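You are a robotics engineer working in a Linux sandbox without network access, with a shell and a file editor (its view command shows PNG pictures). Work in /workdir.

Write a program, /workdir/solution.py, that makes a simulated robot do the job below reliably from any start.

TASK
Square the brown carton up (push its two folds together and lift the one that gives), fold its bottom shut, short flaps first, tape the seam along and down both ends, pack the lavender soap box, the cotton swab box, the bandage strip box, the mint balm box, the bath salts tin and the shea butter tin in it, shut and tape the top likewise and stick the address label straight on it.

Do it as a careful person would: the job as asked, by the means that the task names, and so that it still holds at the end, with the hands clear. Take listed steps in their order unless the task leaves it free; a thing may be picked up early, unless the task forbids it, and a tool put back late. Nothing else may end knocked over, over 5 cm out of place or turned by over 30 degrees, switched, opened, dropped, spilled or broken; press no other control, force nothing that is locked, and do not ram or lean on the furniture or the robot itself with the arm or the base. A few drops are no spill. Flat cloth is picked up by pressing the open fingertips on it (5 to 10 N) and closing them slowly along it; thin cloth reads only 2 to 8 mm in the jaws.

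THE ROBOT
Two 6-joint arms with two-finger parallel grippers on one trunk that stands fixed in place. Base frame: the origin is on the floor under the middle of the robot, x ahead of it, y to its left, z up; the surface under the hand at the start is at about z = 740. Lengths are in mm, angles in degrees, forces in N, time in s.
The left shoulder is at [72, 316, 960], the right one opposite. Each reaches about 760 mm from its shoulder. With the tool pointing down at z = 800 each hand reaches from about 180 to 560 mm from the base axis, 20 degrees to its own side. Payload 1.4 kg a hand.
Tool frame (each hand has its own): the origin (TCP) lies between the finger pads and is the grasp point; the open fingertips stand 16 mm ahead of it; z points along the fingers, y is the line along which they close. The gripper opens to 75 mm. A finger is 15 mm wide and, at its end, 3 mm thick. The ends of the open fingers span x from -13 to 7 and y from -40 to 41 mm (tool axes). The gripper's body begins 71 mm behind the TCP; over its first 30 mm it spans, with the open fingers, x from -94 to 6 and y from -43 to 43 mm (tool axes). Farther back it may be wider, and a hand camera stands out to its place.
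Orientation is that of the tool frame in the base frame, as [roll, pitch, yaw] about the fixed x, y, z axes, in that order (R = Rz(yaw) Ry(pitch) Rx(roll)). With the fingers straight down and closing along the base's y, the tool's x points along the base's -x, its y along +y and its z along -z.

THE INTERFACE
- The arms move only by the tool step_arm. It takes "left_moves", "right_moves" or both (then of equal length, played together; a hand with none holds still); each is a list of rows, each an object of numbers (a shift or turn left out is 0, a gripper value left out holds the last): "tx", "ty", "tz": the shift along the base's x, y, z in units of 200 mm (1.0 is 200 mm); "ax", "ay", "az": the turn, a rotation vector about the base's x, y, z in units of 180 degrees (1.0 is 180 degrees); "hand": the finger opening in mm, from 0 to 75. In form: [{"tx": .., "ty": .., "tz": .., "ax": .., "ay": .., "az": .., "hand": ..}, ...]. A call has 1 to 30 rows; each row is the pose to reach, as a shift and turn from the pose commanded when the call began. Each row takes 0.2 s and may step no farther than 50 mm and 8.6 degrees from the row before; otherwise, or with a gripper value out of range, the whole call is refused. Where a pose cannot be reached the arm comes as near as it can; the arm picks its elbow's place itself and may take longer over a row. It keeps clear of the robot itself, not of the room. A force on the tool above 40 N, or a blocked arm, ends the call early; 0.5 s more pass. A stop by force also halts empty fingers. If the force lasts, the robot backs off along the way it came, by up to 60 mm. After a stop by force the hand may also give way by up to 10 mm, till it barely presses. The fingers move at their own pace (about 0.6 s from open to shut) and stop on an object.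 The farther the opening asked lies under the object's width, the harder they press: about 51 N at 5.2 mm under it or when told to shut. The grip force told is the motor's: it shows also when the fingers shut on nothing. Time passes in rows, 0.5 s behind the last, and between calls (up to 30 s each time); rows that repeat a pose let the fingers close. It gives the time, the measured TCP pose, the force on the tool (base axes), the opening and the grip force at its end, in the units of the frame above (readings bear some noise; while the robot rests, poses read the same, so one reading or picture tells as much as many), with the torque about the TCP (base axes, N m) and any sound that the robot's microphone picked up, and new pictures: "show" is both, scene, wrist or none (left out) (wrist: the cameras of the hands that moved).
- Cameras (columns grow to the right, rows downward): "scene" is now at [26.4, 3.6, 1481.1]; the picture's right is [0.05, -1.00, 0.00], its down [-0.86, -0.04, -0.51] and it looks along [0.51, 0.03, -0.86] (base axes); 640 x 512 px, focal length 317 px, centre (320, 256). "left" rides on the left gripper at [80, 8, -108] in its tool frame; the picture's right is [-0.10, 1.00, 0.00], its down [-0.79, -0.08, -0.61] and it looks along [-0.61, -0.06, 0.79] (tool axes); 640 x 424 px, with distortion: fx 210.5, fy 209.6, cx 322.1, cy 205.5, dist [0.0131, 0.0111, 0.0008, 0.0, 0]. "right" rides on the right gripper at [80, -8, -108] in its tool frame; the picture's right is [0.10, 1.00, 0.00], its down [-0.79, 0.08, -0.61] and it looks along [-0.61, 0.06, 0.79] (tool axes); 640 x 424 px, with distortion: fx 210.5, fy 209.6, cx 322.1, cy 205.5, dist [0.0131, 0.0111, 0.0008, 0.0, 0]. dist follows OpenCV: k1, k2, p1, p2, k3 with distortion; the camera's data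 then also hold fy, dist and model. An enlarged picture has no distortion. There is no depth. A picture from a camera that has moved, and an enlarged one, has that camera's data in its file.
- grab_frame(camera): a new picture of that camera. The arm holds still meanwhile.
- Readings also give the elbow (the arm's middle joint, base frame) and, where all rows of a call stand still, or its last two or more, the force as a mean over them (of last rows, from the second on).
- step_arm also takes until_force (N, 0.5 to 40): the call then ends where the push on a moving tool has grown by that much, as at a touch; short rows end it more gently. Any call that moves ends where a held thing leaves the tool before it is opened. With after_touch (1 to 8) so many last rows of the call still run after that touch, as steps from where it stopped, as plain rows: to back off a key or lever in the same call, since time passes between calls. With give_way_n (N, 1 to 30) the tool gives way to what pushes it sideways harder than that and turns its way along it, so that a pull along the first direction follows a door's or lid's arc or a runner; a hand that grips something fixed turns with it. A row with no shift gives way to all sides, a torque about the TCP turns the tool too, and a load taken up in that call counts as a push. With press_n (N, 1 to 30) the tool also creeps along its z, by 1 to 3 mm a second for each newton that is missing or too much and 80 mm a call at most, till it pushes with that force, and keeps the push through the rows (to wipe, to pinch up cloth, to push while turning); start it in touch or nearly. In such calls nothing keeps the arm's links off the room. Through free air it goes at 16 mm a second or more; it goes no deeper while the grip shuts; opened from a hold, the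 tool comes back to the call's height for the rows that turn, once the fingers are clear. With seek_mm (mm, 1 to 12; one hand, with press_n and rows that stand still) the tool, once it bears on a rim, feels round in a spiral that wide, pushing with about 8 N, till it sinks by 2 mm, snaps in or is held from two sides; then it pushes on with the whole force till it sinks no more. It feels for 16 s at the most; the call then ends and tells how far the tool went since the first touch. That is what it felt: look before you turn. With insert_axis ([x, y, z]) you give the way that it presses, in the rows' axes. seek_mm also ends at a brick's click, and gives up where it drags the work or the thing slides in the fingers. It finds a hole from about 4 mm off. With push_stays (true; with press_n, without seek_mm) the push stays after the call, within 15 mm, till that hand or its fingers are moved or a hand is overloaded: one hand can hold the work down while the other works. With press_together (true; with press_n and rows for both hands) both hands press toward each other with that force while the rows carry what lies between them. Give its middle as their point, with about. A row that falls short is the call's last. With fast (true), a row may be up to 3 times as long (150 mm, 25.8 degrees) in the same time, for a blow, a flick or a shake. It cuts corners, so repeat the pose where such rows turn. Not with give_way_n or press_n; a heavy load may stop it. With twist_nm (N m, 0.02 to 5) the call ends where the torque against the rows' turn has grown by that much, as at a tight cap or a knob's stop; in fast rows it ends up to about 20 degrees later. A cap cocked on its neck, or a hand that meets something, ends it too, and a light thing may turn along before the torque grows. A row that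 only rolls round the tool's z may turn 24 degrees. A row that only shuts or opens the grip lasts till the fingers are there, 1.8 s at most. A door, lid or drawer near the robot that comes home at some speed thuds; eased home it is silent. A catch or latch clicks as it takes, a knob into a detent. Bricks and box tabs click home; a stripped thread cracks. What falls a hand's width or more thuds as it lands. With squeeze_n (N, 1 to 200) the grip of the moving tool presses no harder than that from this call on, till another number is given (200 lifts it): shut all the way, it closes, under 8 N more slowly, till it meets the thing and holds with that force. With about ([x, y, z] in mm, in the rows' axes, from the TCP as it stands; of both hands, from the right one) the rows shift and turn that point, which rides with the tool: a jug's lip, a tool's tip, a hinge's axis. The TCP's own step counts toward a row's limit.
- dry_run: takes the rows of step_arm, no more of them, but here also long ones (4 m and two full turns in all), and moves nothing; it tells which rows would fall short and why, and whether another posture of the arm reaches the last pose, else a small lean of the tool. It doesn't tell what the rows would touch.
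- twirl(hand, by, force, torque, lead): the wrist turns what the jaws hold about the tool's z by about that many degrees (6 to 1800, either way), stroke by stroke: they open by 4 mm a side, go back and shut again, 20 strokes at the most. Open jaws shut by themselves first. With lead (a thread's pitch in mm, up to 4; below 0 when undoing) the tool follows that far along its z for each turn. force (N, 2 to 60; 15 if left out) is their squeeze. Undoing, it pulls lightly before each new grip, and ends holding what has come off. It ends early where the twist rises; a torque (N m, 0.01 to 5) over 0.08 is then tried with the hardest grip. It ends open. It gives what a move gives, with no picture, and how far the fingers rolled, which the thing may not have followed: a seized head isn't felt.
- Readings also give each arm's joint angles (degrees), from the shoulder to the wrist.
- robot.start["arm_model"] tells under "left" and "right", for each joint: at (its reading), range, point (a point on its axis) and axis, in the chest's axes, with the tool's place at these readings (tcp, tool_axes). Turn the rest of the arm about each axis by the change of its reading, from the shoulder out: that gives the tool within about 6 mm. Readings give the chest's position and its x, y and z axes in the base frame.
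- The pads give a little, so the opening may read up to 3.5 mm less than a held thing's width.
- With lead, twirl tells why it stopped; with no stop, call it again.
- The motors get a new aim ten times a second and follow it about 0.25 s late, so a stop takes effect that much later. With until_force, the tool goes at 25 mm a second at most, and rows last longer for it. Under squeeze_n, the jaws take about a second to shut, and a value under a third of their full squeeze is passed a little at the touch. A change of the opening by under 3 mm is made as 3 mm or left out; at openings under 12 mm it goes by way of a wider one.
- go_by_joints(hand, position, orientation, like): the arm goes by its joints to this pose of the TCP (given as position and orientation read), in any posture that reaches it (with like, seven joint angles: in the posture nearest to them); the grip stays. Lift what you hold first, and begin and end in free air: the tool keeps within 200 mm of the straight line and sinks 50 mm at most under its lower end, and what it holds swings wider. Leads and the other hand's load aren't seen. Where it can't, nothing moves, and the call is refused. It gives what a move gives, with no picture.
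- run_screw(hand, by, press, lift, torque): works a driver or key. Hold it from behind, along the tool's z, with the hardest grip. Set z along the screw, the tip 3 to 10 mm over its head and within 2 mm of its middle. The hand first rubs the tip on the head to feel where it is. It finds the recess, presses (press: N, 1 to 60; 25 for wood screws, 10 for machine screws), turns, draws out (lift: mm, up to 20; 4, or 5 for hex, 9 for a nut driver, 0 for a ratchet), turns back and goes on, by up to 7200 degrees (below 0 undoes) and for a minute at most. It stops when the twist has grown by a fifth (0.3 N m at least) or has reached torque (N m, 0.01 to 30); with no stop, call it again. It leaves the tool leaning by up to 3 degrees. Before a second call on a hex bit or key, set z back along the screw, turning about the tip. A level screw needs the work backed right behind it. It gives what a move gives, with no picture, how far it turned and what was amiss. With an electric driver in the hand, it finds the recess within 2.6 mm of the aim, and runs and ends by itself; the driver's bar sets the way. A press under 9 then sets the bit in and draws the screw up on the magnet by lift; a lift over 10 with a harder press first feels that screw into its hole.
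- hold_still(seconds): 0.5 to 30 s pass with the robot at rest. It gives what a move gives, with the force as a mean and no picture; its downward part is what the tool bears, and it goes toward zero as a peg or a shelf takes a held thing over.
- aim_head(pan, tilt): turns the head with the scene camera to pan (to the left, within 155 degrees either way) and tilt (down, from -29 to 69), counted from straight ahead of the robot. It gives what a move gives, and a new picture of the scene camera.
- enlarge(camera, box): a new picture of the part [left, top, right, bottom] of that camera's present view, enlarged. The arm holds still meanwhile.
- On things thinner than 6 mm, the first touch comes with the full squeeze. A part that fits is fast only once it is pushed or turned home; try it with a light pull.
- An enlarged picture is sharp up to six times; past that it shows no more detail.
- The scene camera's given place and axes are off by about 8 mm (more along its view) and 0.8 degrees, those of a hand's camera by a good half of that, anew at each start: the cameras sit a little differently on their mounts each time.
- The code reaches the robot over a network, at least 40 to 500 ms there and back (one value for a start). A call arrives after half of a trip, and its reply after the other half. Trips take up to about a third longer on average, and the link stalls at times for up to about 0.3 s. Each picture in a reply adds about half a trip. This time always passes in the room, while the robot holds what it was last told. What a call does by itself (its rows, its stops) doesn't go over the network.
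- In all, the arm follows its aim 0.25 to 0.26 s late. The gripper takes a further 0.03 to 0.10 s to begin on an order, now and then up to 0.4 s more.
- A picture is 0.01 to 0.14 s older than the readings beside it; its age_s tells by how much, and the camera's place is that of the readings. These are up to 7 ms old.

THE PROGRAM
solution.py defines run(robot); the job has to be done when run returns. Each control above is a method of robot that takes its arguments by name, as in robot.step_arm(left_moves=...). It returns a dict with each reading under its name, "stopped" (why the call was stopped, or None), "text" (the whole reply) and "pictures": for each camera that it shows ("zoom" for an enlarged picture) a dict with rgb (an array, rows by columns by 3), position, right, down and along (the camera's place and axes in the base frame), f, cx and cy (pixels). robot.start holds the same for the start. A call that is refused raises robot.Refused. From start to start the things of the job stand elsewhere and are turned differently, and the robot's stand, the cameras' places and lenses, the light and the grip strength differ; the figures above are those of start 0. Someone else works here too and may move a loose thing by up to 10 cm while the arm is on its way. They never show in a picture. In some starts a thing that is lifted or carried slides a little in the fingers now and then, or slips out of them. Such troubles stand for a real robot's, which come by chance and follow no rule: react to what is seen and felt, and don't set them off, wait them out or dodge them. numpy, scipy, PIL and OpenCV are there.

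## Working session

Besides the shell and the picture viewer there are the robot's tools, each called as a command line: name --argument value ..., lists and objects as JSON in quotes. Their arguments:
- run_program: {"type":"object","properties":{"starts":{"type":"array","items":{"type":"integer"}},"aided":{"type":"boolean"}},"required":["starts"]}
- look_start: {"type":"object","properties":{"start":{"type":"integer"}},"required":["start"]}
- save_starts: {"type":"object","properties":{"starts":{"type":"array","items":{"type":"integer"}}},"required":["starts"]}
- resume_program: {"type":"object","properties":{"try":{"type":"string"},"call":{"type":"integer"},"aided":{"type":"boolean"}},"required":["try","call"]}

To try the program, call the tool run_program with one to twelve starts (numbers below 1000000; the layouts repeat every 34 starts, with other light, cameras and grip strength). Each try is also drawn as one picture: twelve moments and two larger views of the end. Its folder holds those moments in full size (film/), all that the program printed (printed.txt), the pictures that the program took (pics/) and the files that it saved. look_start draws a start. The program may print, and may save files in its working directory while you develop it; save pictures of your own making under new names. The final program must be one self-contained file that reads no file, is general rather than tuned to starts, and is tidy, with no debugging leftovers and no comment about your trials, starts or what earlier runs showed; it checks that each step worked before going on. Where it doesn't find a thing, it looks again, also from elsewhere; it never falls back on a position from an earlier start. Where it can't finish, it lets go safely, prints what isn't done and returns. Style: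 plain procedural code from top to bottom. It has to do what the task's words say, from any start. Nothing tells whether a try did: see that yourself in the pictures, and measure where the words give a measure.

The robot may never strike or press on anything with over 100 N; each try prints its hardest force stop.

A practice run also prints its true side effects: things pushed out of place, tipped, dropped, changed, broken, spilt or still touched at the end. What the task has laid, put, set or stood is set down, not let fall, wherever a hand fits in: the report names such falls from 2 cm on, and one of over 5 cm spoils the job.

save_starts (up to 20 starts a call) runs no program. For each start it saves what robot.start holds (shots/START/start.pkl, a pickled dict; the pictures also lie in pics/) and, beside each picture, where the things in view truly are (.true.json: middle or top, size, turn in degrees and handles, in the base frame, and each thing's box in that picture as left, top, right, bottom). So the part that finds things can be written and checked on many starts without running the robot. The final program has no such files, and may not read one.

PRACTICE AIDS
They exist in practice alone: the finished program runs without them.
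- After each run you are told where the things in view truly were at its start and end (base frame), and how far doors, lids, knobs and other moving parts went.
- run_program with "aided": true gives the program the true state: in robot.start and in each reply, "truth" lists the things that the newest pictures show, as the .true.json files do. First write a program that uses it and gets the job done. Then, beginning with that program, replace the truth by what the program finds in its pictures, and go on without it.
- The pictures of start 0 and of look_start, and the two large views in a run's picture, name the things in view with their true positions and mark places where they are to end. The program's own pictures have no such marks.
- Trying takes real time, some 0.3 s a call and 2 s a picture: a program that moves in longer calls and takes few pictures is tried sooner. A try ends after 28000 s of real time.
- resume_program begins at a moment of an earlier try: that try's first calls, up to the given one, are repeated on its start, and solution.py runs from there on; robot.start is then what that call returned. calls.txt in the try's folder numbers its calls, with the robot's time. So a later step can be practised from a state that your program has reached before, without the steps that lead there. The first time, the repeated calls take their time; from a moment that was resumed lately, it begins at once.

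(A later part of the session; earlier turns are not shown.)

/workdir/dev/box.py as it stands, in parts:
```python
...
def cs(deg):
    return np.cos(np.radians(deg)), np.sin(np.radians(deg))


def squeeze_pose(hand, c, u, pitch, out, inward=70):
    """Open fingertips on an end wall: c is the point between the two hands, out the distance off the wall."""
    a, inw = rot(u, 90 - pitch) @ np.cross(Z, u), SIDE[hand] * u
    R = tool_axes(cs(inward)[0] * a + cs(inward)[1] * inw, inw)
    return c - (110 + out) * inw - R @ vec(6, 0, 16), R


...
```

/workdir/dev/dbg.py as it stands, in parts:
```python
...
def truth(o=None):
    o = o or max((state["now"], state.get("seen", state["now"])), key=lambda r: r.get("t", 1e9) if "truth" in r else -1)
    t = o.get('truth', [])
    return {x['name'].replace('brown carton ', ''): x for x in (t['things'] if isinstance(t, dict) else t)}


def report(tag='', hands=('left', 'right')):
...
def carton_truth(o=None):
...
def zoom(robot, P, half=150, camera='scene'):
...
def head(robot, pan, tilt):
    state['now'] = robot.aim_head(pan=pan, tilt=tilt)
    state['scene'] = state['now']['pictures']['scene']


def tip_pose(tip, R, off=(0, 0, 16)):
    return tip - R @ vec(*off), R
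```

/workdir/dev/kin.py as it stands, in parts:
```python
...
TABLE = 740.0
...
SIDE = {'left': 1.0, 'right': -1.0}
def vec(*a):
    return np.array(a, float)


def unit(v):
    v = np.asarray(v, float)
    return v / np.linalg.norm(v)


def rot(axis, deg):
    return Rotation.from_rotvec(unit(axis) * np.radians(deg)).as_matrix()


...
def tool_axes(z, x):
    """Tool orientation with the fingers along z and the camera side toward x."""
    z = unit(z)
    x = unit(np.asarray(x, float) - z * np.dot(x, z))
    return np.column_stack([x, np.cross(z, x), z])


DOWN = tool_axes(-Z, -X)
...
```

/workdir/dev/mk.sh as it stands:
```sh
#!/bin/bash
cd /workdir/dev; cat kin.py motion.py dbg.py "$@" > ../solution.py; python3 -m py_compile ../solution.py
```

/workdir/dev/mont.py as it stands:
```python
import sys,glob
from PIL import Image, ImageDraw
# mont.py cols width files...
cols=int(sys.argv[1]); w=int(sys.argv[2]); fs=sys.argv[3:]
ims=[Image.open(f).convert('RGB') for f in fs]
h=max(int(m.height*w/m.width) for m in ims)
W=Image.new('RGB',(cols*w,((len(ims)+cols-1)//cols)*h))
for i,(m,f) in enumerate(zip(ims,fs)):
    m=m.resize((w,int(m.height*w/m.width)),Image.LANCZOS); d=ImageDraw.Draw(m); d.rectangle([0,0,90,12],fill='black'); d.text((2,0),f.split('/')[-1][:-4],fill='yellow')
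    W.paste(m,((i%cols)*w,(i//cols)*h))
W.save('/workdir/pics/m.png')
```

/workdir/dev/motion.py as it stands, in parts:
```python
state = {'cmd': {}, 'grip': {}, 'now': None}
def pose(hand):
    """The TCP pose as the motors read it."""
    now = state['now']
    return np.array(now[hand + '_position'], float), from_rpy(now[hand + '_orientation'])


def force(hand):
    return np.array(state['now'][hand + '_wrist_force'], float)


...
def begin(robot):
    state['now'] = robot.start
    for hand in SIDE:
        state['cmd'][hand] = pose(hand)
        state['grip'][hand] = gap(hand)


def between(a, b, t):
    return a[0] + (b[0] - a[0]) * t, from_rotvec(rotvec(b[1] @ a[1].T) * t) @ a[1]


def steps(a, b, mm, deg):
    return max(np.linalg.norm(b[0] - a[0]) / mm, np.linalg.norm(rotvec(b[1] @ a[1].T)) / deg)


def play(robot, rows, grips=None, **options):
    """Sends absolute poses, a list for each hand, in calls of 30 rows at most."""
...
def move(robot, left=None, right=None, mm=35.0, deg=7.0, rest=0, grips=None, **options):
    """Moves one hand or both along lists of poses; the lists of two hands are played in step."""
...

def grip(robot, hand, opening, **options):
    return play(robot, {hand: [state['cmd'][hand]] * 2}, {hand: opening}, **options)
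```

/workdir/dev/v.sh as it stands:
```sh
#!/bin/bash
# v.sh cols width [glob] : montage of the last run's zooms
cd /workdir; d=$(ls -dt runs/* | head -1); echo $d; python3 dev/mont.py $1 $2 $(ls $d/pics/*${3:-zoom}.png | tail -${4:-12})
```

resume_program --try "026_start0" --call 113 --aided true

```text
start 0: the program crashed; ended at 182 s after 13 calls; force stops 0; side effects: care carton right top is still touched; picture: runs/027_start0/film.png
truly, at the start (base frame, mm): brown carton middle [428.0, 104.0, 742.0], turned -101.0 degrees; lavender soap box middle [505.0, 297.0, 763.0], turned 178.0 degrees; brown carton inside top [387.0, 111.0, 818.0], turned -101.0 degrees; cotton swab box middle [395.0, 300.0, 764.0], turned 178.0 degrees; bandage strip box middle [507.0, 382.0, 762.0], turned 178.0 degrees; mint balm box middle [397.0, 385.0, 766.0], turned 178.0 degrees; bath salts tin middle [510.0, 462.0, 773.0], turned 178.0 degrees; shea butter tin middle [400.0, 465.0, 766.0], turned 178.0 degrees; address label middle [480.0, -398.0, 824.0], turned -90.0 degrees; brown carton back bottom flap middle [316.0, -28.0, 751.0], turned to 0.0 degrees (shut 90.0, open 0.0); brown carton right bottom flap middle [313.0, -63.0, 744.0], turned to -0.0 degrees (shut 90.0, open 0.0); brown carton front bottom flap middle [343.0, 120.0, 742.0], turned to 0.0 degrees (shut 90.0, open 0.0); brown carton back wall middle [401.0, -44.0, 751.0], turned to 178.0 degrees (shut 90.0, open 0.0); brown carton left bottom flap middle [354.0, 153.0, 748.0], turned to 0.0 degrees (shut 90.0, open 0.0); brown carton left wall middle [435.0, 138.0, 748.0], turned to 2.0 degrees (shut 90.0, open 0.0); brown carton back top flap middle [485.0, -60.0, 751.0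], turned to 0.0 degrees (shut 90.0, open 0.0)
truly, at the end (base frame, mm): brown carton middle [416.0, 48.0, 745.0], turned -96.0 degrees; lavender soap box middle [505.0, 297.0, 763.0], turned 178.0 degrees; cotton swab box middle [395.0, 300.0, 764.0], turned 178.0 degrees; bandage strip box middle [507.0, 382.0, 762.0], turned 178.0 degrees; mint balm box middle [397.0, 385.0, 766.0], turned 178.0 degrees; bath salts tin middle [510.0, 462.0, 773.0], turned 178.0 degrees; shea butter tin middle [400.0, 465.0, 766.0], turned 178.0 degrees; address label middle [480.0, -398.0, 824.0], turned -90.0 degrees; brown carton left wall middle [430.0, 143.0, 821.0], turned to 77.6 degrees (shut 90.0, open 0.0); brown carton left top flap middle [512.0, 134.0, 815.0], turned to 1.4 degrees (shut 90.0, open 0.0); brown carton right top flap middle [489.0, -90.0, 813.0], turned to -3.5 degrees (shut 90.0, open 0.0); brown carton right wall middle [408.0, -80.0, 820.0], turned to 77.6 degrees (shut 90.0, open 0.0); brown carton back top flap middle [508.0, 6.0, 889.0], turned to 0.5 degrees (shut 90.0, open 0.0); brown carton left bottom flap middle [349.0, 151.0, 826.0], turned to -0.0 degrees (shut 90.0, open 0.0); brown carton back wall middle [423.0, 15.0, 895.0], turned to 102.4 degrees (shut 90.0, open 0.0); brown carton right bottom flap middle [326.0, -72.0, 825.0], turned to -0.0 degrees (shut 90.0, open 0.0)
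truly, parts that move: brown carton back bottom flap turns from 90 (shut) to 0 (open) degrees: 0 at the start, 0 to 0.3 on the way, 0.3 at the end; brown carton right bottom flap turns from 90 (shut) to 0 (open) degrees: -0 at the start, -0 to -0 on the way, -0 at the end; brown carton front bottom flap turns from 90 (shut) to 0 (open) degrees: 0 at the start, 0 to 0 on the way, 0 at the end; brown carton back wall turns from 90 (shut) to 0 (open) degrees: 178 at the start, 85.4 to 178 on the way, 102.4 at the end; brown carton left bottom flap turns from 90 (shut) to 0 (open) degrees: 0 at the start, 0 to 0 on the way, -0 at the end; brown carton left wall turns from 90 (shut) to 0 (open) degrees: 2 at the start, 2 to 94.6 on the way, 77.6 at the end; brown carton back top flap turns from 90 (shut) to 0 (open) degrees: 0 at the start, -0.5 to 4.5 on the way, 0.5 at the end; brown carton right wall turns from 90 (shut) to 0 (open) degrees: 80.8 at the start, 77.6 to 94.6 on the way, 77.6 at the end
   T: c[451.0, 15.0, 742.0] y-97.0 t0 sz[220.0, 96.0, 4.0] lbf=-0 rw=88 rbf=-0 lw=88 rtf=-0 bbf=0 
[168.7] beside | l p[468. 166. 864.] e[-2.  0.  4.] a[-0.  0. -1.] F[-2.  0.  2.] g44 | r p[ 428. -138.  861.] e[-4. -2.  1.] a[ 0. -2.  1.] F[-1. -0.  4.] g44
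[170.8] squeezed | l p[469. 144. 863.] e[3. 7. 3.] a[ 0. -0.  1.] F[ 0. 13.  3.] g44 | r p[ 437. -113.  859.] e[ 1. -6. -1.] a[-0. -0. -0.] F[ -4. -14.   3.] g44
   T: c[457.0, 14.0, 742.0] y-97.0 t0 sz[220.0, 96.0, 4.0] lw=89 rw=89 rbf=-0 lbf=-0 ltf=1 rtf=-0 bw=91 bbf=0 btf=-0 
[174.5] half | l p[481. 144. 927.] e[-2.  1.  2.] a[ 0. -1. -0.] F[-5. -2.  0.] g44 | r p[ 468. -104.  924.] e[-0. -2. -1.] a[-0. -1. -0.] F[-3.  1.  0.] g44
   T: c[415.0, 48.0, 742.0] y-96.0 t0 sz[220.0, 96.0, 4.0] ltf=1 rtf=-0 lw=81 rw=81 btf=-0 bw=99 lbf=-0 rbf=-0 bbf=0 
[178.1] turned | l p[487. 154. 898.] e[ 5.  1. 20.] a[-5. -1.  3.] F[-2.  2.  8.] g44 | r p[489. -96. 905.] e[ 7. -2. 27.] a[ 8. -4. -1.] F[-1. -2. 10.] g44
   T: c[415.0, 48.0, 743.0] y-96.0 t2 sz[220.0, 96.0, 4.0] ltf=3 rtf=1 lw=83 btf=4 rw=83 bw=97 lbf=-0 rbf=-0 bbf=0 
[180.3] down | l p[491. 154. 893.] e[ 9.  1. 33.] a[-8.  3.  5.] F[-4. -1. 15.] g45 | r p[492. -97. 901.] e[10. -4. 41.] a[11. -5. -1.] F[ 3. -3. 14.] g44
Traceback (most recent call last):
  File "solution.py", line 283, in run
    quarter_turn(robot, c, u, vec(440, 30, TABLE + 123), rot(Z, -90) @ X, (0, 42), 40)
    ~~~~~~~~~~~~^^^^^^^^^^^^^^^^^^^^^^^^^^^^^^^^^^^^^^^^^^^^^^^^^^^^^^^^^^^^^^^^^^^^^^
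  File "solution.py", line 273, in quarter_turn
    move(robot, **{h: (p + 90 * Z - SIDE[h] * 50 * u1, R) for h, (p, R) in state['cmd'].items()})
    ~~~~^^^^^^^^^^^^^^^^^^^^^^^^^^^^^^^^^^^^^^^^^^^^^^^^^^^^^^^^^^^^^^^^^^^^^^^^^^^^^^^^^^^^^^^^^
  File "solution.py", line 178, in move
    return play(robot, {h: r + r[-1:] * rest for h, r in rows.items()}, grips, **options)
  File "solution.py", line 156, in play
    now = state['now'] = robot.step_arm(**moves, **options)
                         ~~~~~~~~~~~~~~^^^^^^^^^^^^^^^^^^^^
Refused: row 2 steps farther than a row can; nothing moved
```

```bash
cd /workdir; python3 - <<'E'
s=open('dev/motion.py').read()
old=s[s.index("    return play(robot, {h: r + r[-1:] * rest"):s.index("def grip(")]
new='''    fine = {h: [] for h in ways}
    for i in range(n):
        legs = {h: (rows[h][i - 1] if i else state['cmd'][h], rows[h][i]) for h in ways}
        parts = max(1, int(np.ceil(max(steps(a, b, 48, 8.3) for a, b in legs.values()))))
        for h, (a, b) in legs.items():
            fine[h] += [between(a, b, (k + 1) / parts) for k in range(parts)]
    return play(robot, {h: r + r[-1:] * rest for h, r in fine.items()}, grips, **options)


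'''
open('dev/motion.py','w').write(s.replace(old,new))
E
cat > dev/e7.py <<'E'
def run(robot):
    begin(robot)
    head(robot, 0, 58)
    for inward, pitch in ((70, 135), (70, 160), (70, 180), (82, 180), (55, 180), (30, 180), (15, 180), (55, 104), (40, 104), (25, 104), (55, 125)):
        zoom(robot, vec(450, 30, 850), 250); T = truth()
        a, b = vec(*T['left wall']['centre']), vec(*T['right wall']['centre'])
        c = (a + b) / 2; u = rot(Z, -92) @ X
        def both(out, up):
            return {h: squeeze_pose(h, c + (45 + up) * Z, u, pitch, out, inward) for h in SIDE}
        move(robot, **both(30, 0), grips={'left': 30, 'right': 30}, rest=2)
        move(robot, **both(-3, 0), mm=6, rest=1)
        move(robot, **both(-3, 22), mm=5)
        zoom(robot, c + 80 * Z, 220); T = truth()
        z = [v['centre'][2] for k in ('left wall', 'right wall') for v in [T.get(k)] if v]
        print(inward, pitch, 'down', [round(-pose(h)[1][2, 2], 2) for h in SIDE], z, force('left').round(0), force('right').round(0), state['now']['stopped'])
        move(robot, **both(-3, 3), mm=5)
        move(robot, **both(30, 3), mm=10)
E
dev/mk.sh box.py e7.py
```

```text
(no output)
```

resume_program --try "026_start0" --call 113 --aided true

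```text
start 0: the program ran to its end; ended at 267 s after 78 calls; force stops 0; side effects: none; picture: runs/028_start0/film.png
truly, at the start (base frame, mm): brown carton middle [428.0, 104.0, 742.0], turned -101.0 degrees; lavender soap box middle [505.0, 297.0, 763.0], turned 178.0 degrees; brown carton inside top [387.0, 111.0, 818.0], turned -101.0 degrees; cotton swab box middle [395.0, 300.0, 764.0], turned 178.0 degrees; bandage strip box middle [507.0, 382.0, 762.0], turned 178.0 degrees; mint balm box middle [397.0, 385.0, 766.0], turned 178.0 degrees; bath salts tin middle [510.0, 462.0, 773.0], turned 178.0 degrees; shea butter tin middle [400.0, 465.0, 766.0], turned 178.0 degrees; address label middle [480.0, -398.0, 824.0], turned -90.0 degrees; brown carton back bottom flap middle [316.0, -28.0, 751.0], turned to 0.0 degrees (shut 90.0, open 0.0); brown carton right bottom flap middle [313.0, -63.0, 744.0], turned to -0.0 degrees (shut 90.0, open 0.0); brown carton front bottom flap middle [343.0, 120.0, 742.0], turned to 0.0 degrees (shut 90.0, open 0.0); brown carton back wall middle [401.0, -44.0, 751.0], turned to 178.0 degrees (shut 90.0, open 0.0); brown carton left bottom flap middle [354.0, 153.0, 748.0], turned to 0.0 degrees (shut 90.0, open 0.0); brown carton left wall middle [435.0, 138.0, 748.0], turned to 2.0 degrees (shut 90.0, open 0.0); brown carton back top flap middle [485.0, -60.0, 751.0], turned to 0.0 degrees (shut 90.0, open 0.0)
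truly, at the end (base frame, mm): brown carton middle [459.0, -3.0, 742.0], turned -93.0 degrees; lavender soap box middle [506.0, 289.0, 763.0], turned 173.0 degrees; cotton swab box middle [395.0, 300.0, 764.0], turned 178.0 degrees; mint balm box middle [398.0, 385.0, 766.0], turned 178.0 degrees; shea butter tin middle [400.0, 465.0, 766.0], turned 178.0 degrees; brown carton left wall middle [465.0, 106.0, 819.0], turned to 88.0 degrees (shut 90.0, open 0.0); brown carton right wall middle [453.0, -117.0, 819.0], turned to 88.0 degrees (shut 90.0, open 0.0); brown carton left bottom flap middle [383.0, 111.0, 819.0], turned to -0.0 degrees (shut 90.0, open 0.0); brown carton right bottom flap middle [370.0, -112.0, 818.0], turned to -0.0 degrees (shut 90.0, open 0.0); brown carton left top flap middle [548.0, 101.0, 819.0], turned to 1.0 degrees (shut 90.0, open 0.0); brown carton right top flap middle [535.0, -122.0, 818.0], turned to -0.0 degrees (shut 90.0, open 0.0); red tape gun middle [450.0, -267.0, 778.0], turned 13.0 degrees; brown carton back wall middle [459.0, -8.0, 895.0], turned to 92.0 degrees (shut 90.0, open 0.0); brown carton back bottom flap middle [373.0, -3.0, 895.0], turned to 0.2 degrees (shut 90.0, open 0.0); brown carton back top flap middle [545.0, -13.0, 896.0], turned to -0.3 degrees (shut 90.0, open 0.0); brown carton front bottom flap middle [373.0, 2.0, 742.0], turned to 0.9 degrees (shut 90.0, open 0.0)
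truly, parts that move: brown carton back bottom flap turns from 90 (shut) to 0 (open) degrees: 0 at the start, 0 to 0.2 on the way, 0.2 at the end; brown carton right bottom flap turns from 90 (shut) to 0 (open) degrees: -0 at the start, -0 to -0 on the way, -0 at the end; brown carton front bottom flap turns from 90 (shut) to 0 (open) degrees: 0 at the start, 0 to 0.9 on the way, 0.9 at the end; brown carton back wall turns from 90 (shut) to 0 (open) degrees: 178 at the start, 76.5 to 178 on the way, 92 at the end; brown carton left bottom flap turns from 90 (shut) to 0 (open) degrees: 0 at the start, 0 to 0 on the way, -0 at the end; brown carton left wall turns from 90 (shut) to 0 (open) degrees: 2 at the start, 2 to 103.5 on the way, 88 at the end; brown carton back top flap turns from 90 (shut) to 0 (open) degrees: 0 at the start, -0.3 to 0 on the way, -0.3 at the end; brown carton right wall turns from 90 (shut) to 0 (open) degrees: 88 at the start, 63.4 to 103.5 on the way, 88 at the end
70 135 down [np.float64(0.25), np.float64(0.24)] [836.0, 835.0] [ 0. 10. -3.] [  1. -10.  -3.] None
70 160 down [np.float64(0.32), np.float64(0.31)] [818.0, 873.0] [ 2.  3. -2.] [ 1. -2. -3.] None
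70 180 down [np.float64(0.33), np.float64(0.34)] [817.0, 866.0] [ 2.  2. -2.] [-2. -0. -0.] None
82 180 down [np.float64(0.13), np.float64(0.13)] [836.0, 823.0] [ 3. 12. -1.] [  0. -11.  -4.] None
55 180 down [np.float64(0.6), np.float64(0.61)] [819.0, 819.0] [ 1.  8. -1.] [-0. -8. -2.] None
30 180 down [np.float64(0.88), np.float64(0.88)] [819.0, 819.0] [ 0.  3. -3.] [ 0. -3. -2.] None
15 180 down [np.float64(0.97), np.float64(0.98)] [819.0, 819.0] [ 2.  2. -2.] [-1. -2. -2.] None
55 104 down [np.float64(0.14), np.float64(0.15)] [839.0, 839.0] [ 2.  7. -3.] [ 1. -7. -4.] None
40 104 down [np.float64(0.18), np.float64(0.19)] [819.0, 819.0] [ 2.  3. -3.] [-0. -4. -3.] None
25 104 down [np.float64(0.21), np.float64(0.22)] [819.0, 819.0] [ 2.  2. -3.] [ 2. -3. -5.] None
55 125 down [np.float64(0.34), np.float64(0.34)] [819.0, 819.0] [ 3.  6. -1.] [-1. -6. -2.] None
```

```bash
cd /workdir
cat >> dev/box.py <<'E'


def stand_up(robot, hand, edge0, u0, depth, edge1, u1, beta=45, dip=14, short=4):
    """Takes the lying carton by its upper near flap and stands it on its far end.
    edge0, edge1: the middle of its far lower edge before and after; depth: from there to the flap's free edge."""
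    s = SIDE[hand]

    def at(edge, u, turn, tool_turn, back=0, up=0):
        v = np.cross(Z, u)
        zt = cs(beta)[0] * v + s * cs(beta)[1] * u
        R = rot(u, -tool_turn) @ tool_axes(zt, -s * u)
        g = -(depth - 22) * v + 154 * Z - s * 15 * u
        return edge + rot(u, -turn) @ g - back * R[:, 2] + up * Z, R
    move(robot, **{hand: [at(edge0, u0, 0, dip + 10, 70, 70), at(edge0, u0, 0, dip, 55, 6)]}, grips={hand: 50}, rest=1)
    move(robot, **{hand: at(edge0, u0, 0, dip, 0, 8)}, mm=12, rest=1); report('at flap', [hand])
    zoom(robot, edge0 + 100 * Z - 120 * X, 220)
    grip(robot, hand, 0, squeeze_n=30); report('gripped', [hand])
    zoom(robot, edge0 + 100 * Z - 120 * X, 220); carton_truth()
    way = []
    for t in np.linspace(0, 1, 11)[1:]:
        k = min(1, t * 1.4)
        turn = (90 - short) * t
        way.append(at(edge0 + (edge1 - edge0) * k, unit(u0 + (u1 - u0) * k), turn, max(dip, turn), 0, 28 * min(1, 4 * t, 0.3 + 4 * (1 - t))))
    move(robot, **{hand: way[:5]}, mm=15, deg=4); report('half', [hand])
    zoom(robot, edge1 + 150 * Z, 250); carton_truth()
    move(robot, **{hand: way[5:]}, mm=15, deg=4); report('up', [hand])
    move(robot, **{hand: at(edge1, u1, 90, 90 - short, 0, -5)}, mm=6, rest=1); report('down', [hand])
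    zoom(robot, edge1 + 150 * Z, 250); carton_truth()
    grip(robot, hand, 40)
    move(robot, **{hand: at(edge1, u1, 90, 90 - short, 70, 0)}, mm=15)
E
cat > dev/e6.py <<'E'
def run(robot):
    begin(robot)
    head(robot, 0, 58)
    move(robot, left=(vec(300, 380, 1000), DOWN), right=(vec(340, -250, 1000), DOWN))
    zoom(robot, vec(450, 30, 850), 250)
    T = carton_truth()
    c = vec(*T['brown carton']['centre']); c[2] = TABLE
    u = rot(Z, T['brown carton']['yaw']) @ X
    stand_up(robot, 'right', c + 123 * np.cross(Z, u), u, 246, vec(440 - 77, 20, TABLE), rot(Z, -90) @ X)
    move(robot, right=(vec(300, -300, 1020), DOWN))
    zoom(robot, vec(450, 30, 880), 250)
    for k, v in truth().items():
        if 'carton' in k or k == 'inside' or 'wall' in k or 'flap' in k: print(k, {a: b for a, b in v.items() if a in ('centre', 'top', 'yaw', 'tilt', 'pivot', 'now')})
E
dev/mk.sh box.py e6.py
```

```text
(no output)
```

resume_program --try "026_start0" --call 113 --aided true

```text
start 0: the program ran to its end; ended at 192 s after 17 calls; force stops 0; side effects: none; picture: runs/029_start0/film.png
truly, at the start (base frame, mm): brown carton middle [428.0, 104.0, 742.0], turned -101.0 degrees; lavender soap box middle [505.0, 297.0, 763.0], turned 178.0 degrees; brown carton inside top [387.0, 111.0, 818.0], turned -101.0 degrees; cotton swab box middle [395.0, 300.0, 764.0], turned 178.0 degrees; bandage strip box middle [507.0, 382.0, 762.0], turned 178.0 degrees; mint balm box middle [397.0, 385.0, 766.0], turned 178.0 degrees; bath salts tin middle [510.0, 462.0, 773.0], turned 178.0 degrees; shea butter tin middle [400.0, 465.0, 766.0], turned 178.0 degrees; address label middle [480.0, -398.0, 824.0], turned -90.0 degrees; brown carton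 back bottom flap middle [316.0, -28.0, 751.0], turned to 0.0 degrees (shut 90.0, open 0.0); brown carton right bottom flap middle [313.0, -63.0, 744.0], turned to -0.0 degrees (shut 90.0, open 0.0); brown carton front bottom flap middle [343.0, 120.0, 742.0], turned to 0.0 degrees (shut 90.0, open 0.0); brown carton back wall middle [401.0, -44.0, 751.0], turned to 178.0 degrees (shut 90.0, open 0.0); brown carton left bottom flap middle [354.0, 153.0, 748.0], turned to 0.0 degrees (shut 90.0, open 0.0); brown carton left wall middle [435.0, 138.0, 748.0], turned to 2.0 degrees (shut 90.0, open 0.0); brown carton back top flap middle [485.0, -60.0, 751.0], turned to 0.0 degrees (shut 90.0, open 0.0)
truly, at the end (base frame, mm): brown carton middle [368.0, 27.0, 864.0], turned -91.0 degrees; lavender soap box middle [505.0, 297.0, 763.0], turned 178.0 degrees; brown carton inside top [445.0, 25.0, 906.0], turned -91.0 degrees; cotton swab box middle [395.0, 300.0, 764.0], turned 178.0 degrees; bandage strip box middle [507.0, 382.0, 762.0], turned 178.0 degrees; mint balm box middle [397.0, 385.0, 766.0], turned 178.0 degrees; bath salts tin middle [510.0, 462.0, 773.0], turned 178.0 degrees; shea butter tin middle [400.0, 465.0, 766.0], turned 178.0 degrees; address label middle [480.0, -398.0, 824.0], turned -90.0 degrees; brown carton right bottom flap middle [443.0, -88.0, 946.0], turned to -0.0 degrees (shut 90.0, open 0.0); brown carton left bottom flap middle [447.0, 136.0, 946.0], turned to -0.0 degrees (shut 90.0, open 0.0); toiletries work board middle [453.0, 388.0, 744.0], turned 178.0 degrees; brown carton right wall middle [443.0, -88.0, 864.0], turned to 88.8 degrees (shut 90.0, open 0.0); red tape gun middle [453.0, -272.0, 778.0], turned 0.0 degrees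; brown carton left wall middle [447.0, 136.0, 864.0], turned to 88.8 degrees (shut 90.0, open 0.0); packing work board middle [455.0, -335.0, 744.0], turned -90.0 degrees
truly, parts that move: brown carton back bottom flap turns from 90 (shut) to 0 (open) degrees: 0 at the start, -8.2 to 6.7 on the way, 1 at the end; brown carton right bottom flap turns from 90 (shut) to 0 (open) degrees: -0 at the start, -0 to -0 on the way, -0 at the end; brown carton front bottom flap turns from 90 (shut) to 0 (open) degrees: 0 at the start, 0 to 1 on the way, 0.9 at the end; brown carton back wall turns from 90 (shut) to 0 (open) degrees: 178 at the start, 90.3 to 178 on the way, 91.2 at the end; brown carton left bottom flap turns from 90 (shut) to 0 (open) degrees: 0 at the start, 0 to 0 on the way, -0 at the end; brown carton left wall turns from 90 (shut) to 0 (open) degrees: 2 at the start, 2 to 89.7 on the way, 88.8 at the end; brown carton back top flap turns from 90 (shut) to 0 (open) degrees: 0 at the start, -0.3 to 4.8 on the way, 0.9 at the end; brown carton right wall turns from 90 (shut) to 0 (open) degrees: 88 at the start, 87.3 to 89.7 on the way, 88.8 at the end
   T: c[451.0, 15.0, 742.0] y-97.0 t0 sz[220.0, 96.0, 4.0] rbf=-0 rw=88 rtf=-0 bbf=0 bw=92 
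[171.2] at flap | r p[347.  12. 903.] e[-2. -1.  1.] a[ 0. -0. -1.] F[-2. -2.  2.] g50
[174.8] gripped | r p[348.  12. 904.] e[-1. -0.  2.] a[-1. -1. -0.] F[-0. -0. -1.] g3
   T: c[446.0, 16.0, 744.0] y-98.0 t3 sz[220.0, 96.0, 4.0] bbf=-8 bw=92 rbf=-0 lbf=-0 fbf=1 rw=88 lw=88 btf=-0 rtf=-0 
[178.2] half | r p[ 3.65e+02 -1.00e+00  1.03e+03] e[-2. -2. -3.] a[-1.  0. -0.] F[-2. -3. -3.] g3
   T: c[341.0, 22.0, 847.0] y-93.0 t42 sz[220.0, 96.0, 4.0] bbf=0 bw=93 rbf=-0 lbf=-0 fbf=1 rw=87 lw=87 btf=-0 
[181.9] up | r p[505.   6. 988.] e[4. 1. 5.] a[ 0. -1. -0.] F[-6. -2. -2.] g3
[183.8] down | r p[518.   8. 972.] e[ 1.  3. 13.] a[ 1. -1. -0.] F[-4. -4. 10.] g3
   T: c[370.0, 27.0, 864.0] y-91.0 t90 sz[220.0, 96.0, 4.0] bbf=7 bw=91 rbf=-0 lbf=-0 fbf=1 rw=89 lw=89 btf=5 
brown carton {'centre': [368.0, 27.0, 864.0], 'yaw': -91.0, 'tilt': 90}
inside {'top': [445.0, 25.0, 906.0], 'yaw': -91.0}
right bottom flap {'centre': [443.0, -88.0, 946.0], 'pivot': [443.0, -88.0, 908.0], 'now': -0.0}
left bottom flap {'centre': [447.0, 136.0, 946.0], 'pivot': [447.0, 136.0, 908.0], 'now': -0.0}
right wall {'centre': [443.0, -88.0, 864.0], 'pivot': [368.0, -83.0, 864.0], 'now': 88.8}
left wall {'centre': [447.0, 136.0, 864.0], 'pivot': [522.0, 131.0, 864.0], 'now': 88.8}
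```

```bash
cd /workdir; head -12 $(ls -dt runs/* | head -1)/printed.txt | cut -c1-200; dev/v.sh 5 380 zoom 5
```

```text
   T: c[451.0, 15.0, 742.0] y-97.0 t0 sz[220.0, 96.0, 4.0] rbf=-0 rw=88 rtf=-0 bbf=0 bw=92 
[171.2] at flap | r p[347.  12. 903.] e[-2. -1.  1.] a[ 0. -0. -1.] F[-2. -2.  2.] g50
[174.8] gripped | r p[348.  12. 904.] e[-1. -0.  2.] a[-1. -1. -0.] F[-0. -0. -1.] g3
   T: c[446.0, 16.0, 744.0] y-98.0 t3 sz[220.0, 96.0, 4.0] bbf=-8 bw=92 rbf=-0 lbf=-0 fbf=1 rw=88 lw=88 btf=-0 rtf=-0 
[178.2] half | r p[ 3.65e+02 -1.00e+00  1.03e+03] e[-2. -2. -3.] a[-1.  0. -0.] F[-2. -3. -3.] g3
   T: c[341.0, 22.0, 847.0] y-93.0 t42 sz[220.0, 96.0, 4.0] bbf=0 bw=93 rbf=-0 lbf=-0 fbf=1 rw=87 lw=87 btf=-0 
[181.9] up | r p[505.   6. 988.] e[4. 1. 5.] a[ 0. -1. -0.] F[-6. -2. -2.] g3
[183.8] down | r p[518.   8. 972.] e[ 1.  3. 13.] a[ 1. -1. -0.] F[-4. -4. 10.] g3
   T: c[370.0, 27.0, 864.0] y-91.0 t90 sz[220.0, 96.0, 4.0] bbf=7 bw=91 rbf=-0 lbf=-0 fbf=1 rw=89 lw=89 btf=5 
brown carton {'centre': [368.0, 27.0, 864.0], 'yaw': -91.0, 'tilt': 90}
inside {'top': [445.0, 25.0, 906.0], 'yaw': -91.0}
right bottom flap {'centre': [443.0, -88.0, 946.0], 'pivot': [443.0, -88.0, 908.0], 'now': -0.0}
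runs/029_start0
```

View /workdir/pics/m.png

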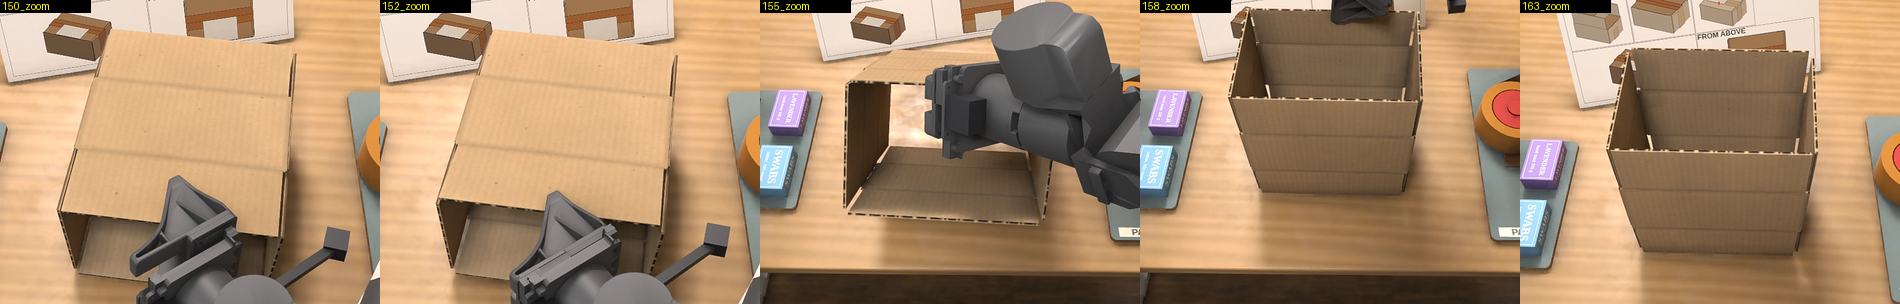

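```bash
cd /workdir
cat >> dev/box.py <<'E'


def on_flap(hinge, inward, angle, r, off):
    """The point r from the hinge on the outer face of a flap that is folded in by angle."""
    return hinge + r * (cs(angle)[0] * Z + cs(angle)[1] * inward) + off * (cs(angle)[1] * Z - cs(angle)[0] * inward)


def short_pose(hand, c, u, angle, r=54, off=5):
    inw = SIDE[hand] * u
    R = tool_axes(cs(32)[1] * inw - cs(32)[0] * Z + 0.25 * np.cross(Z, u), -inw)
    return tip_pose(on_flap(c - 4 * Z - 112 * inw, inw, angle, r, off), R)


def long_pose(hand, c, u, angle, r=54, off=6):
    along, inw = SIDE[hand] * u, -SIDE[hand] * np.cross(Z, u)
    R = tool_axes(cs(52)[1] * along - cs(52)[0] * Z + (0.0 if hand == 'left' else 0.35) * inw, -along)
    return tip_pose(on_flap(c - 77 * inw, inw, angle, r, off), R)


def sweep(robot, pose_of, c, u, angles, **k):
    return move(robot, **{h: [pose_of(h, c, u, a) for a in angles] for h in SIDE}, **k)


def lift(robot, h, hands=SIDE, **k):
    return move(robot, **{s: (state['cmd'][s][0] + h * Z, state['cmd'][s][1]) for s in hands}, **k)
E
cat > dev/e6.py <<'E'
def run(robot):
    begin(robot)
    head(robot, 0, 55)
    c, u = vec(445, 25, 912), rot(Z, -91) @ X
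    def see(tag):
        report(tag); zoom(robot, c, 230); carton_truth()
    move(robot, **{h: [(lambda t: (t[0] + 50 * Z, t[1]))(short_pose(h, c, u, -25)), short_pose(h, c, u, -20)] for h in SIDE}, grips={'left': 0, 'right': 0})
    sweep(robot, short_pose, c, u, np.linspace(-20, 90, 12), mm=8); see('short 90')
    sweep(robot, short_pose, c, u, np.linspace(90, 128, 5), mm=6, rest=2); see('short 128')
    state['now'] = robot.hold_still(seconds=12); see('held')
    sweep(robot, short_pose, c, u, np.linspace(128, 60, 5), mm=10); see('let go')
    lift(robot, 90)
    move(robot, **{h: [(lambda t: (t[0] + 50 * Z, t[1]))(long_pose(h, c, u, -20)), long_pose(h, c, u, -15)] for h in SIDE}); see('at long')
    sweep(robot, long_pose, c, u, np.linspace(-15, 45, 7), mm=8); see('long 45')
    sweep(robot, long_pose, c, u, np.linspace(45, 98, 6), mm=6, rest=2); see('long 98')
    state['now'] = robot.hold_still(seconds=20); see('held')
    sweep(robot, long_pose, c, u, np.linspace(98, 30, 5), mm=10); lift(robot, 50); see('let go')
    state['now'] = robot.hold_still(seconds=20); see('later')
E
dev/mk.sh box.py e6.py; tail -1 runs/029_start0/calls.txt
```

```text
130 191.5 s enlarge
```

resume_program --try "029_start0" --call 130 --aided true

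```text
start 0: the program ran to its end; ended at 274 s after 24 calls; force stops 0; side effects: care carton front bottom is still touched; care carton back bottom is still touched; picture: runs/030_start0/film.png
truly, at the start (base frame, mm): brown carton middle [428.0, 104.0, 742.0], turned -101.0 degrees; lavender soap box middle [505.0, 297.0, 763.0], turned 178.0 degrees; brown carton inside top [387.0, 111.0, 818.0], turned -101.0 degrees; cotton swab box middle [395.0, 300.0, 764.0], turned 178.0 degrees; bandage strip box middle [507.0, 382.0, 762.0], turned 178.0 degrees; mint balm box middle [397.0, 385.0, 766.0], turned 178.0 degrees; bath salts tin middle [510.0, 462.0, 773.0], turned 178.0 degrees; shea butter tin middle [400.0, 465.0, 766.0], turned 178.0 degrees; address label middle [480.0, -398.0, 824.0], turned -90.0 degrees; brown carton back bottom flap middle [316.0, -28.0, 751.0], turned to 0.0 degrees (shut 90.0, open 0.0); brown carton right bottom flap middle [313.0, -63.0, 744.0], turned to -0.0 degrees (shut 90.0, open 0.0); brown carton front bottom flap middle [343.0, 120.0, 742.0], turned to 0.0 degrees (shut 90.0, open 0.0); brown carton back wall middle [401.0, -44.0, 751.0], turned to 178.0 degrees (shut 90.0, open 0.0); brown carton left bottom flap middle [354.0, 153.0, 748.0], turned to 0.0 degrees (shut 90.0, open 0.0); brown carton left wall middle [435.0, 138.0, 748.0], turned to 2.0 degrees (shut 90.0, open 0.0); brown carton back top flap middle [485.0, -60.0, 751.0], turned to 0.0 degrees (shut 90.0, open 0.0)
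truly, at the end (base frame, mm): brown carton middle [374.0, 15.0, 896.0], turned -77.0 degrees; lavender soap box middle [505.0, 297.0, 763.0], turned 178.0 degrees; brown carton inside top [448.0, 26.0, 942.0], turned -77.0 degrees; cotton swab box middle [395.0, 300.0, 764.0], turned 178.0 degrees; bandage strip box middle [507.0, 382.0, 762.0], turned 178.0 degrees; mint balm box middle [397.0, 385.0, 766.0], turned 178.0 degrees; brown carton back bottom flap middle [517.0, 35.0, 990.0], turned to 6.4 degrees (shut 90.0, open 0.0); brown carton front bottom flap middle [375.0, 4.0, 981.0], turned to 6.3 degrees (shut 90.0, open 0.0); brown carton left bottom flap middle [430.0, 98.0, 970.0], turned to 65.5 degrees (shut 90.0, open 0.0); brown carton back wall middle [524.0, 48.0, 906.0], turned to 90.1 degrees (shut 90.0, open 0.0); brown carton right bottom flap middle [464.0, -51.0, 950.0], turned to 65.9 degrees (shut 90.0, open 0.0); brown carton left wall middle [424.0, 140.0, 915.0], turned to 89.9 degrees (shut 90.0, open 0.0); brown carton right wall middle [474.0, -76.0, 886.0], turned to 89.9 degrees (shut 90.0, open 0.0); brown carton front top flap middle [373.0, 27.0, 810.0], turned to -6.0 degrees (shut 90.0, open 0.0); brown carton back top flap middle [522.0, 59.0, 820.0], turned to 7.5 degrees (shut 90.0, open 0.0); brown carton left top flap middle [427.0, 151.0, 834.0], turned to 0.9 degrees (shut 90.0, open 0.0)
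truly, parts that move: brown carton back bottom flap turns from 90 (shut) to 0 (open) degrees: 0 at the start, -8.2 to 6.7 on the way, 6.4 at the end; brown carton right bottom flap turns from 90 (shut) to 0 (open) degrees: -0 at the start, -0 to 108.1 on the way, 65.9 at the end; brown carton front bottom flap turns from 90 (shut) to 0 (open) degrees: 0 at the start, -1.5 to 6.3 on the way, 6.3 at the end; brown carton back wall turns from 90 (shut) to 0 (open) degrees: 178 at the start, 90.1 to 178 on the way, 90.1 at the end; brown carton left bottom flap turns from 90 (shut) to 0 (open) degrees: 0 at the start, 0 to 109.1 on the way, 65.5 at the end; brown carton left wall turns from 90 (shut) to 0 (open) degrees: 2 at the start, 2 to 89.9 on the way, 89.9 at the end; brown carton back top flap turns from 90 (shut) to 0 (open) degrees: 0 at the start, -0.3 to 7.5 on the way, 7.5 at the end; brown carton right wall turns from 90 (shut) to 0 (open) degrees: 88 at the start, 87.2 to 89.9 on the way, 89.9 at the end
 T: c[374.0, 33.0, 864.0] y-91.0 t90 sz[220.0, 96.0, 4.0] lbf=79 rbf=79 rw=87 lw=87 fbf=-2 bbf=-2 bw=93 
[203.0] short 128 | l p[448.  89. 904.] e[  6. -10.  13.] a[-3. -2. -1.] F[ 1. -1. 10.] g0 | r p[449. -36. 901.] e[10. 13.  9.] a[ 3. -3. -0.] F[2. 2. 7.] g0
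   T: c[371.0, 32.0, 864.0] y-91.0 t90 sz[220.0, 96.0, 4.0] rbf=108 lbf=109 lw=87 rw=87 fbf=-1 bw=93 bbf=-2 
[216.0] held | l p[448.  89. 904.] e[  6. -10.  12.] a[-3. -2. -1.] F[ 0. -1.  9.] g0 | r p[449. -36. 901.] e[ 9. 13.  9.] a[ 3. -3.  0.] F[-0.  2.  7.] g0
   T: c[371.0, 32.0, 864.0] y-91.0 t90 sz[220.0, 96.0, 4.0] rbf=108 lbf=109 lw=87 rw=87 fbf=-1 bw=93 bbf=-2 
[218.5] let go | l p[442. 101. 952.] e[-0.  0. -1.] a[-0. -0. -0.] F[-0. -0. -2.] g0 | r p[437. -48. 946.] e[-2.  2. -6.] a[-0. -0. -1.] F[ 1.  1. -1.] g0
   T: c[370.0, 33.0, 864.0] y-91.0 t90 sz[220.0, 96.0, 4.0] lbf=65 rbf=64 rw=87 lw=87 fbf=-1 bbf=-2 bw=93 
[222.2] at long | l p[542.  38. 975.] e[-0.  2.  2.] a[-0. -1. -0.] F[ 7. -1.  3.] g0 | r p[342.  15. 969.] e[-1.  0. -3.] a[-0.  0. -1.] F[-3. -2. -1.] g0
   T: c[369.0, 33.0, 864.0] y-91.0 t90 sz[220.0, 96.0, 4.0] bbf=0 fbf=-1 bw=93 lbf=65 rbf=64 lw=87 rw=87 
[224.8] long 45 | l p[525.  38. 978.] e[37.  2. 13.] a[ -1. -11.   0.] F[13.  1.  6.] g0 | r p[369.  25. 958.] e[-27.  11.  -6.] a[2. 6. 4.] F[-13.  -3.   4.] g0
   T: c[365.0, 31.0, 864.0] y-91.0 t90 sz[220.0, 96.0, 4.0] fbf=6 bbf=6 bw=90 rbf=65 lbf=65 rw=90 lw=90 
[228.1] long 98 | l p[547.  36. 969.] e[79. -1. 49.] a[ -2. -26.   1.] F[15.  7. 20.] g0 | r p[390.  34. 926.] e[-27.  21.   6.] a[4. 5. 6.] F[-15.  -4.  17.] g0
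   T: c[388.0, 30.0, 861.0] y-91.0 t90 sz[220.0, 96.0, 4.0] fbf=6 bbf=6 lbf=65 bw=90 rbf=65 lw=90 ftf=-17 
[249.2] held | l p[547.  36. 969.] e[79. -1. 49.] a[ -2. -26.   1.] F[12.  8. 18.] g0 | r p[390.  34. 926.] e[-26.  21.   6.] a[4. 5. 6.] F[-17.  -4.  17.] g0
   T: c[388.0, 30.0, 861.0] y-91.0 t90 sz[220.0, 96.0, 4.0] fbf=6 bbf=7 lbf=66 bw=90 rbf=66 lw=90 ftf=-17 
[252.7] let go | l p[ 518.   39. 1023.] e[17.  3.  1.] a[ 0. -6.  0.] F[-3.  3. -3.] g0 | r p[ 369.   13. 1002.] e[-15.  -2. -19.] a[-2.  5.  1.] F[-4. -1. -4.] g0
   T: c[376.0, 15.0, 895.0] y-77.0 t86 sz[220.0, 96.0, 4.0] bbf=6 fbf=6 lbf=66 bw=90 rbf=66 lw=90 rw=90 
[273.8] later | l p[ 518.   40. 1023.] e[17.  3.  2.] a[ 0. -6.  0.] F[ 4.  2. -0.] g0 | r p[ 368.   13. 1003.] e[-16.  -1. -18.] a[-2.  5.  1.] F[-4. -1. -2.] g0
   T: c[374.0, 15.0, 896.0] y-77.0 t86 sz[220.0, 96.0, 4.0] bbf=6 fbf=6 lbf=66 bw=90 rbf=66 lw=90 rw=90
```

```bash
cd /workdir; head -8 $(ls -dt runs/* | head -1)/printed.txt | cut -c1-200; dev/v.sh 5 380 zoom 10
```

```text
[200.3] short 90 | l p[446. 100. 932.] e[4. 9. 6.] a[ 2. -2.  1.] F[1. 4. 7.] g0 | r p[445. -49. 927.] e[ 5. -8.  1.] a[-2. -2. -2.] F[-1. -5.  8.] g0
   T: c[374.0, 33.0, 864.0] y-91.0 t90 sz[220.0, 96.0, 4.0] lbf=79 rbf=79 rw=87 lw=87 fbf=-2 bbf=-2 bw=93 
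[203.0] short 128 | l p[448.  89. 904.] e[  6. -10.  13.] a[-3. -2. -1.] F[ 1. -1. 10.] g0 | r p[449. -36. 901.] e[10. 13.  9.] a[ 3. -3. -0.] F[2. 2. 7.] g0
   T: c[371.0, 32.0, 864.0] y-91.0 t90 sz[220.0, 96.0, 4.0] rbf=108 lbf=109 lw=87 rw=87 fbf=-1 bw=93 bbf=-2 
[216.0] held | l p[448.  89. 904.] e[  6. -10.  12.] a[-3. -2. -1.] F[ 0. -1.  9.] g0 | r p[449. -36. 901.] e[ 9. 13.  9.] a[ 3. -3.  0.] F[-0.  2.  7.] g0
   T: c[371.0, 32.0, 864.0] y-91.0 t90 sz[220.0, 96.0, 4.0] rbf=108 lbf=109 lw=87 rw=87 fbf=-1 bw=93 bbf=-2 
[218.5] let go | l p[442. 101. 952.] e[-0.  0. -1.] a[-0. -0. -0.] F[-0. -0. -2.] g0 | r p[437. -48. 946.] e[-2.  2. -6.] a[-0. -0. -1.] F[ 1.  1. -1.] g0
   T: c[370.0, 33.0, 864.0] y-91.0 t90 sz[220.0, 96.0, 4.0] lbf=65 rbf=64 rw=87 lw=87 fbf=-1 bbf=-2 bw=93 
runs/030_start0
```

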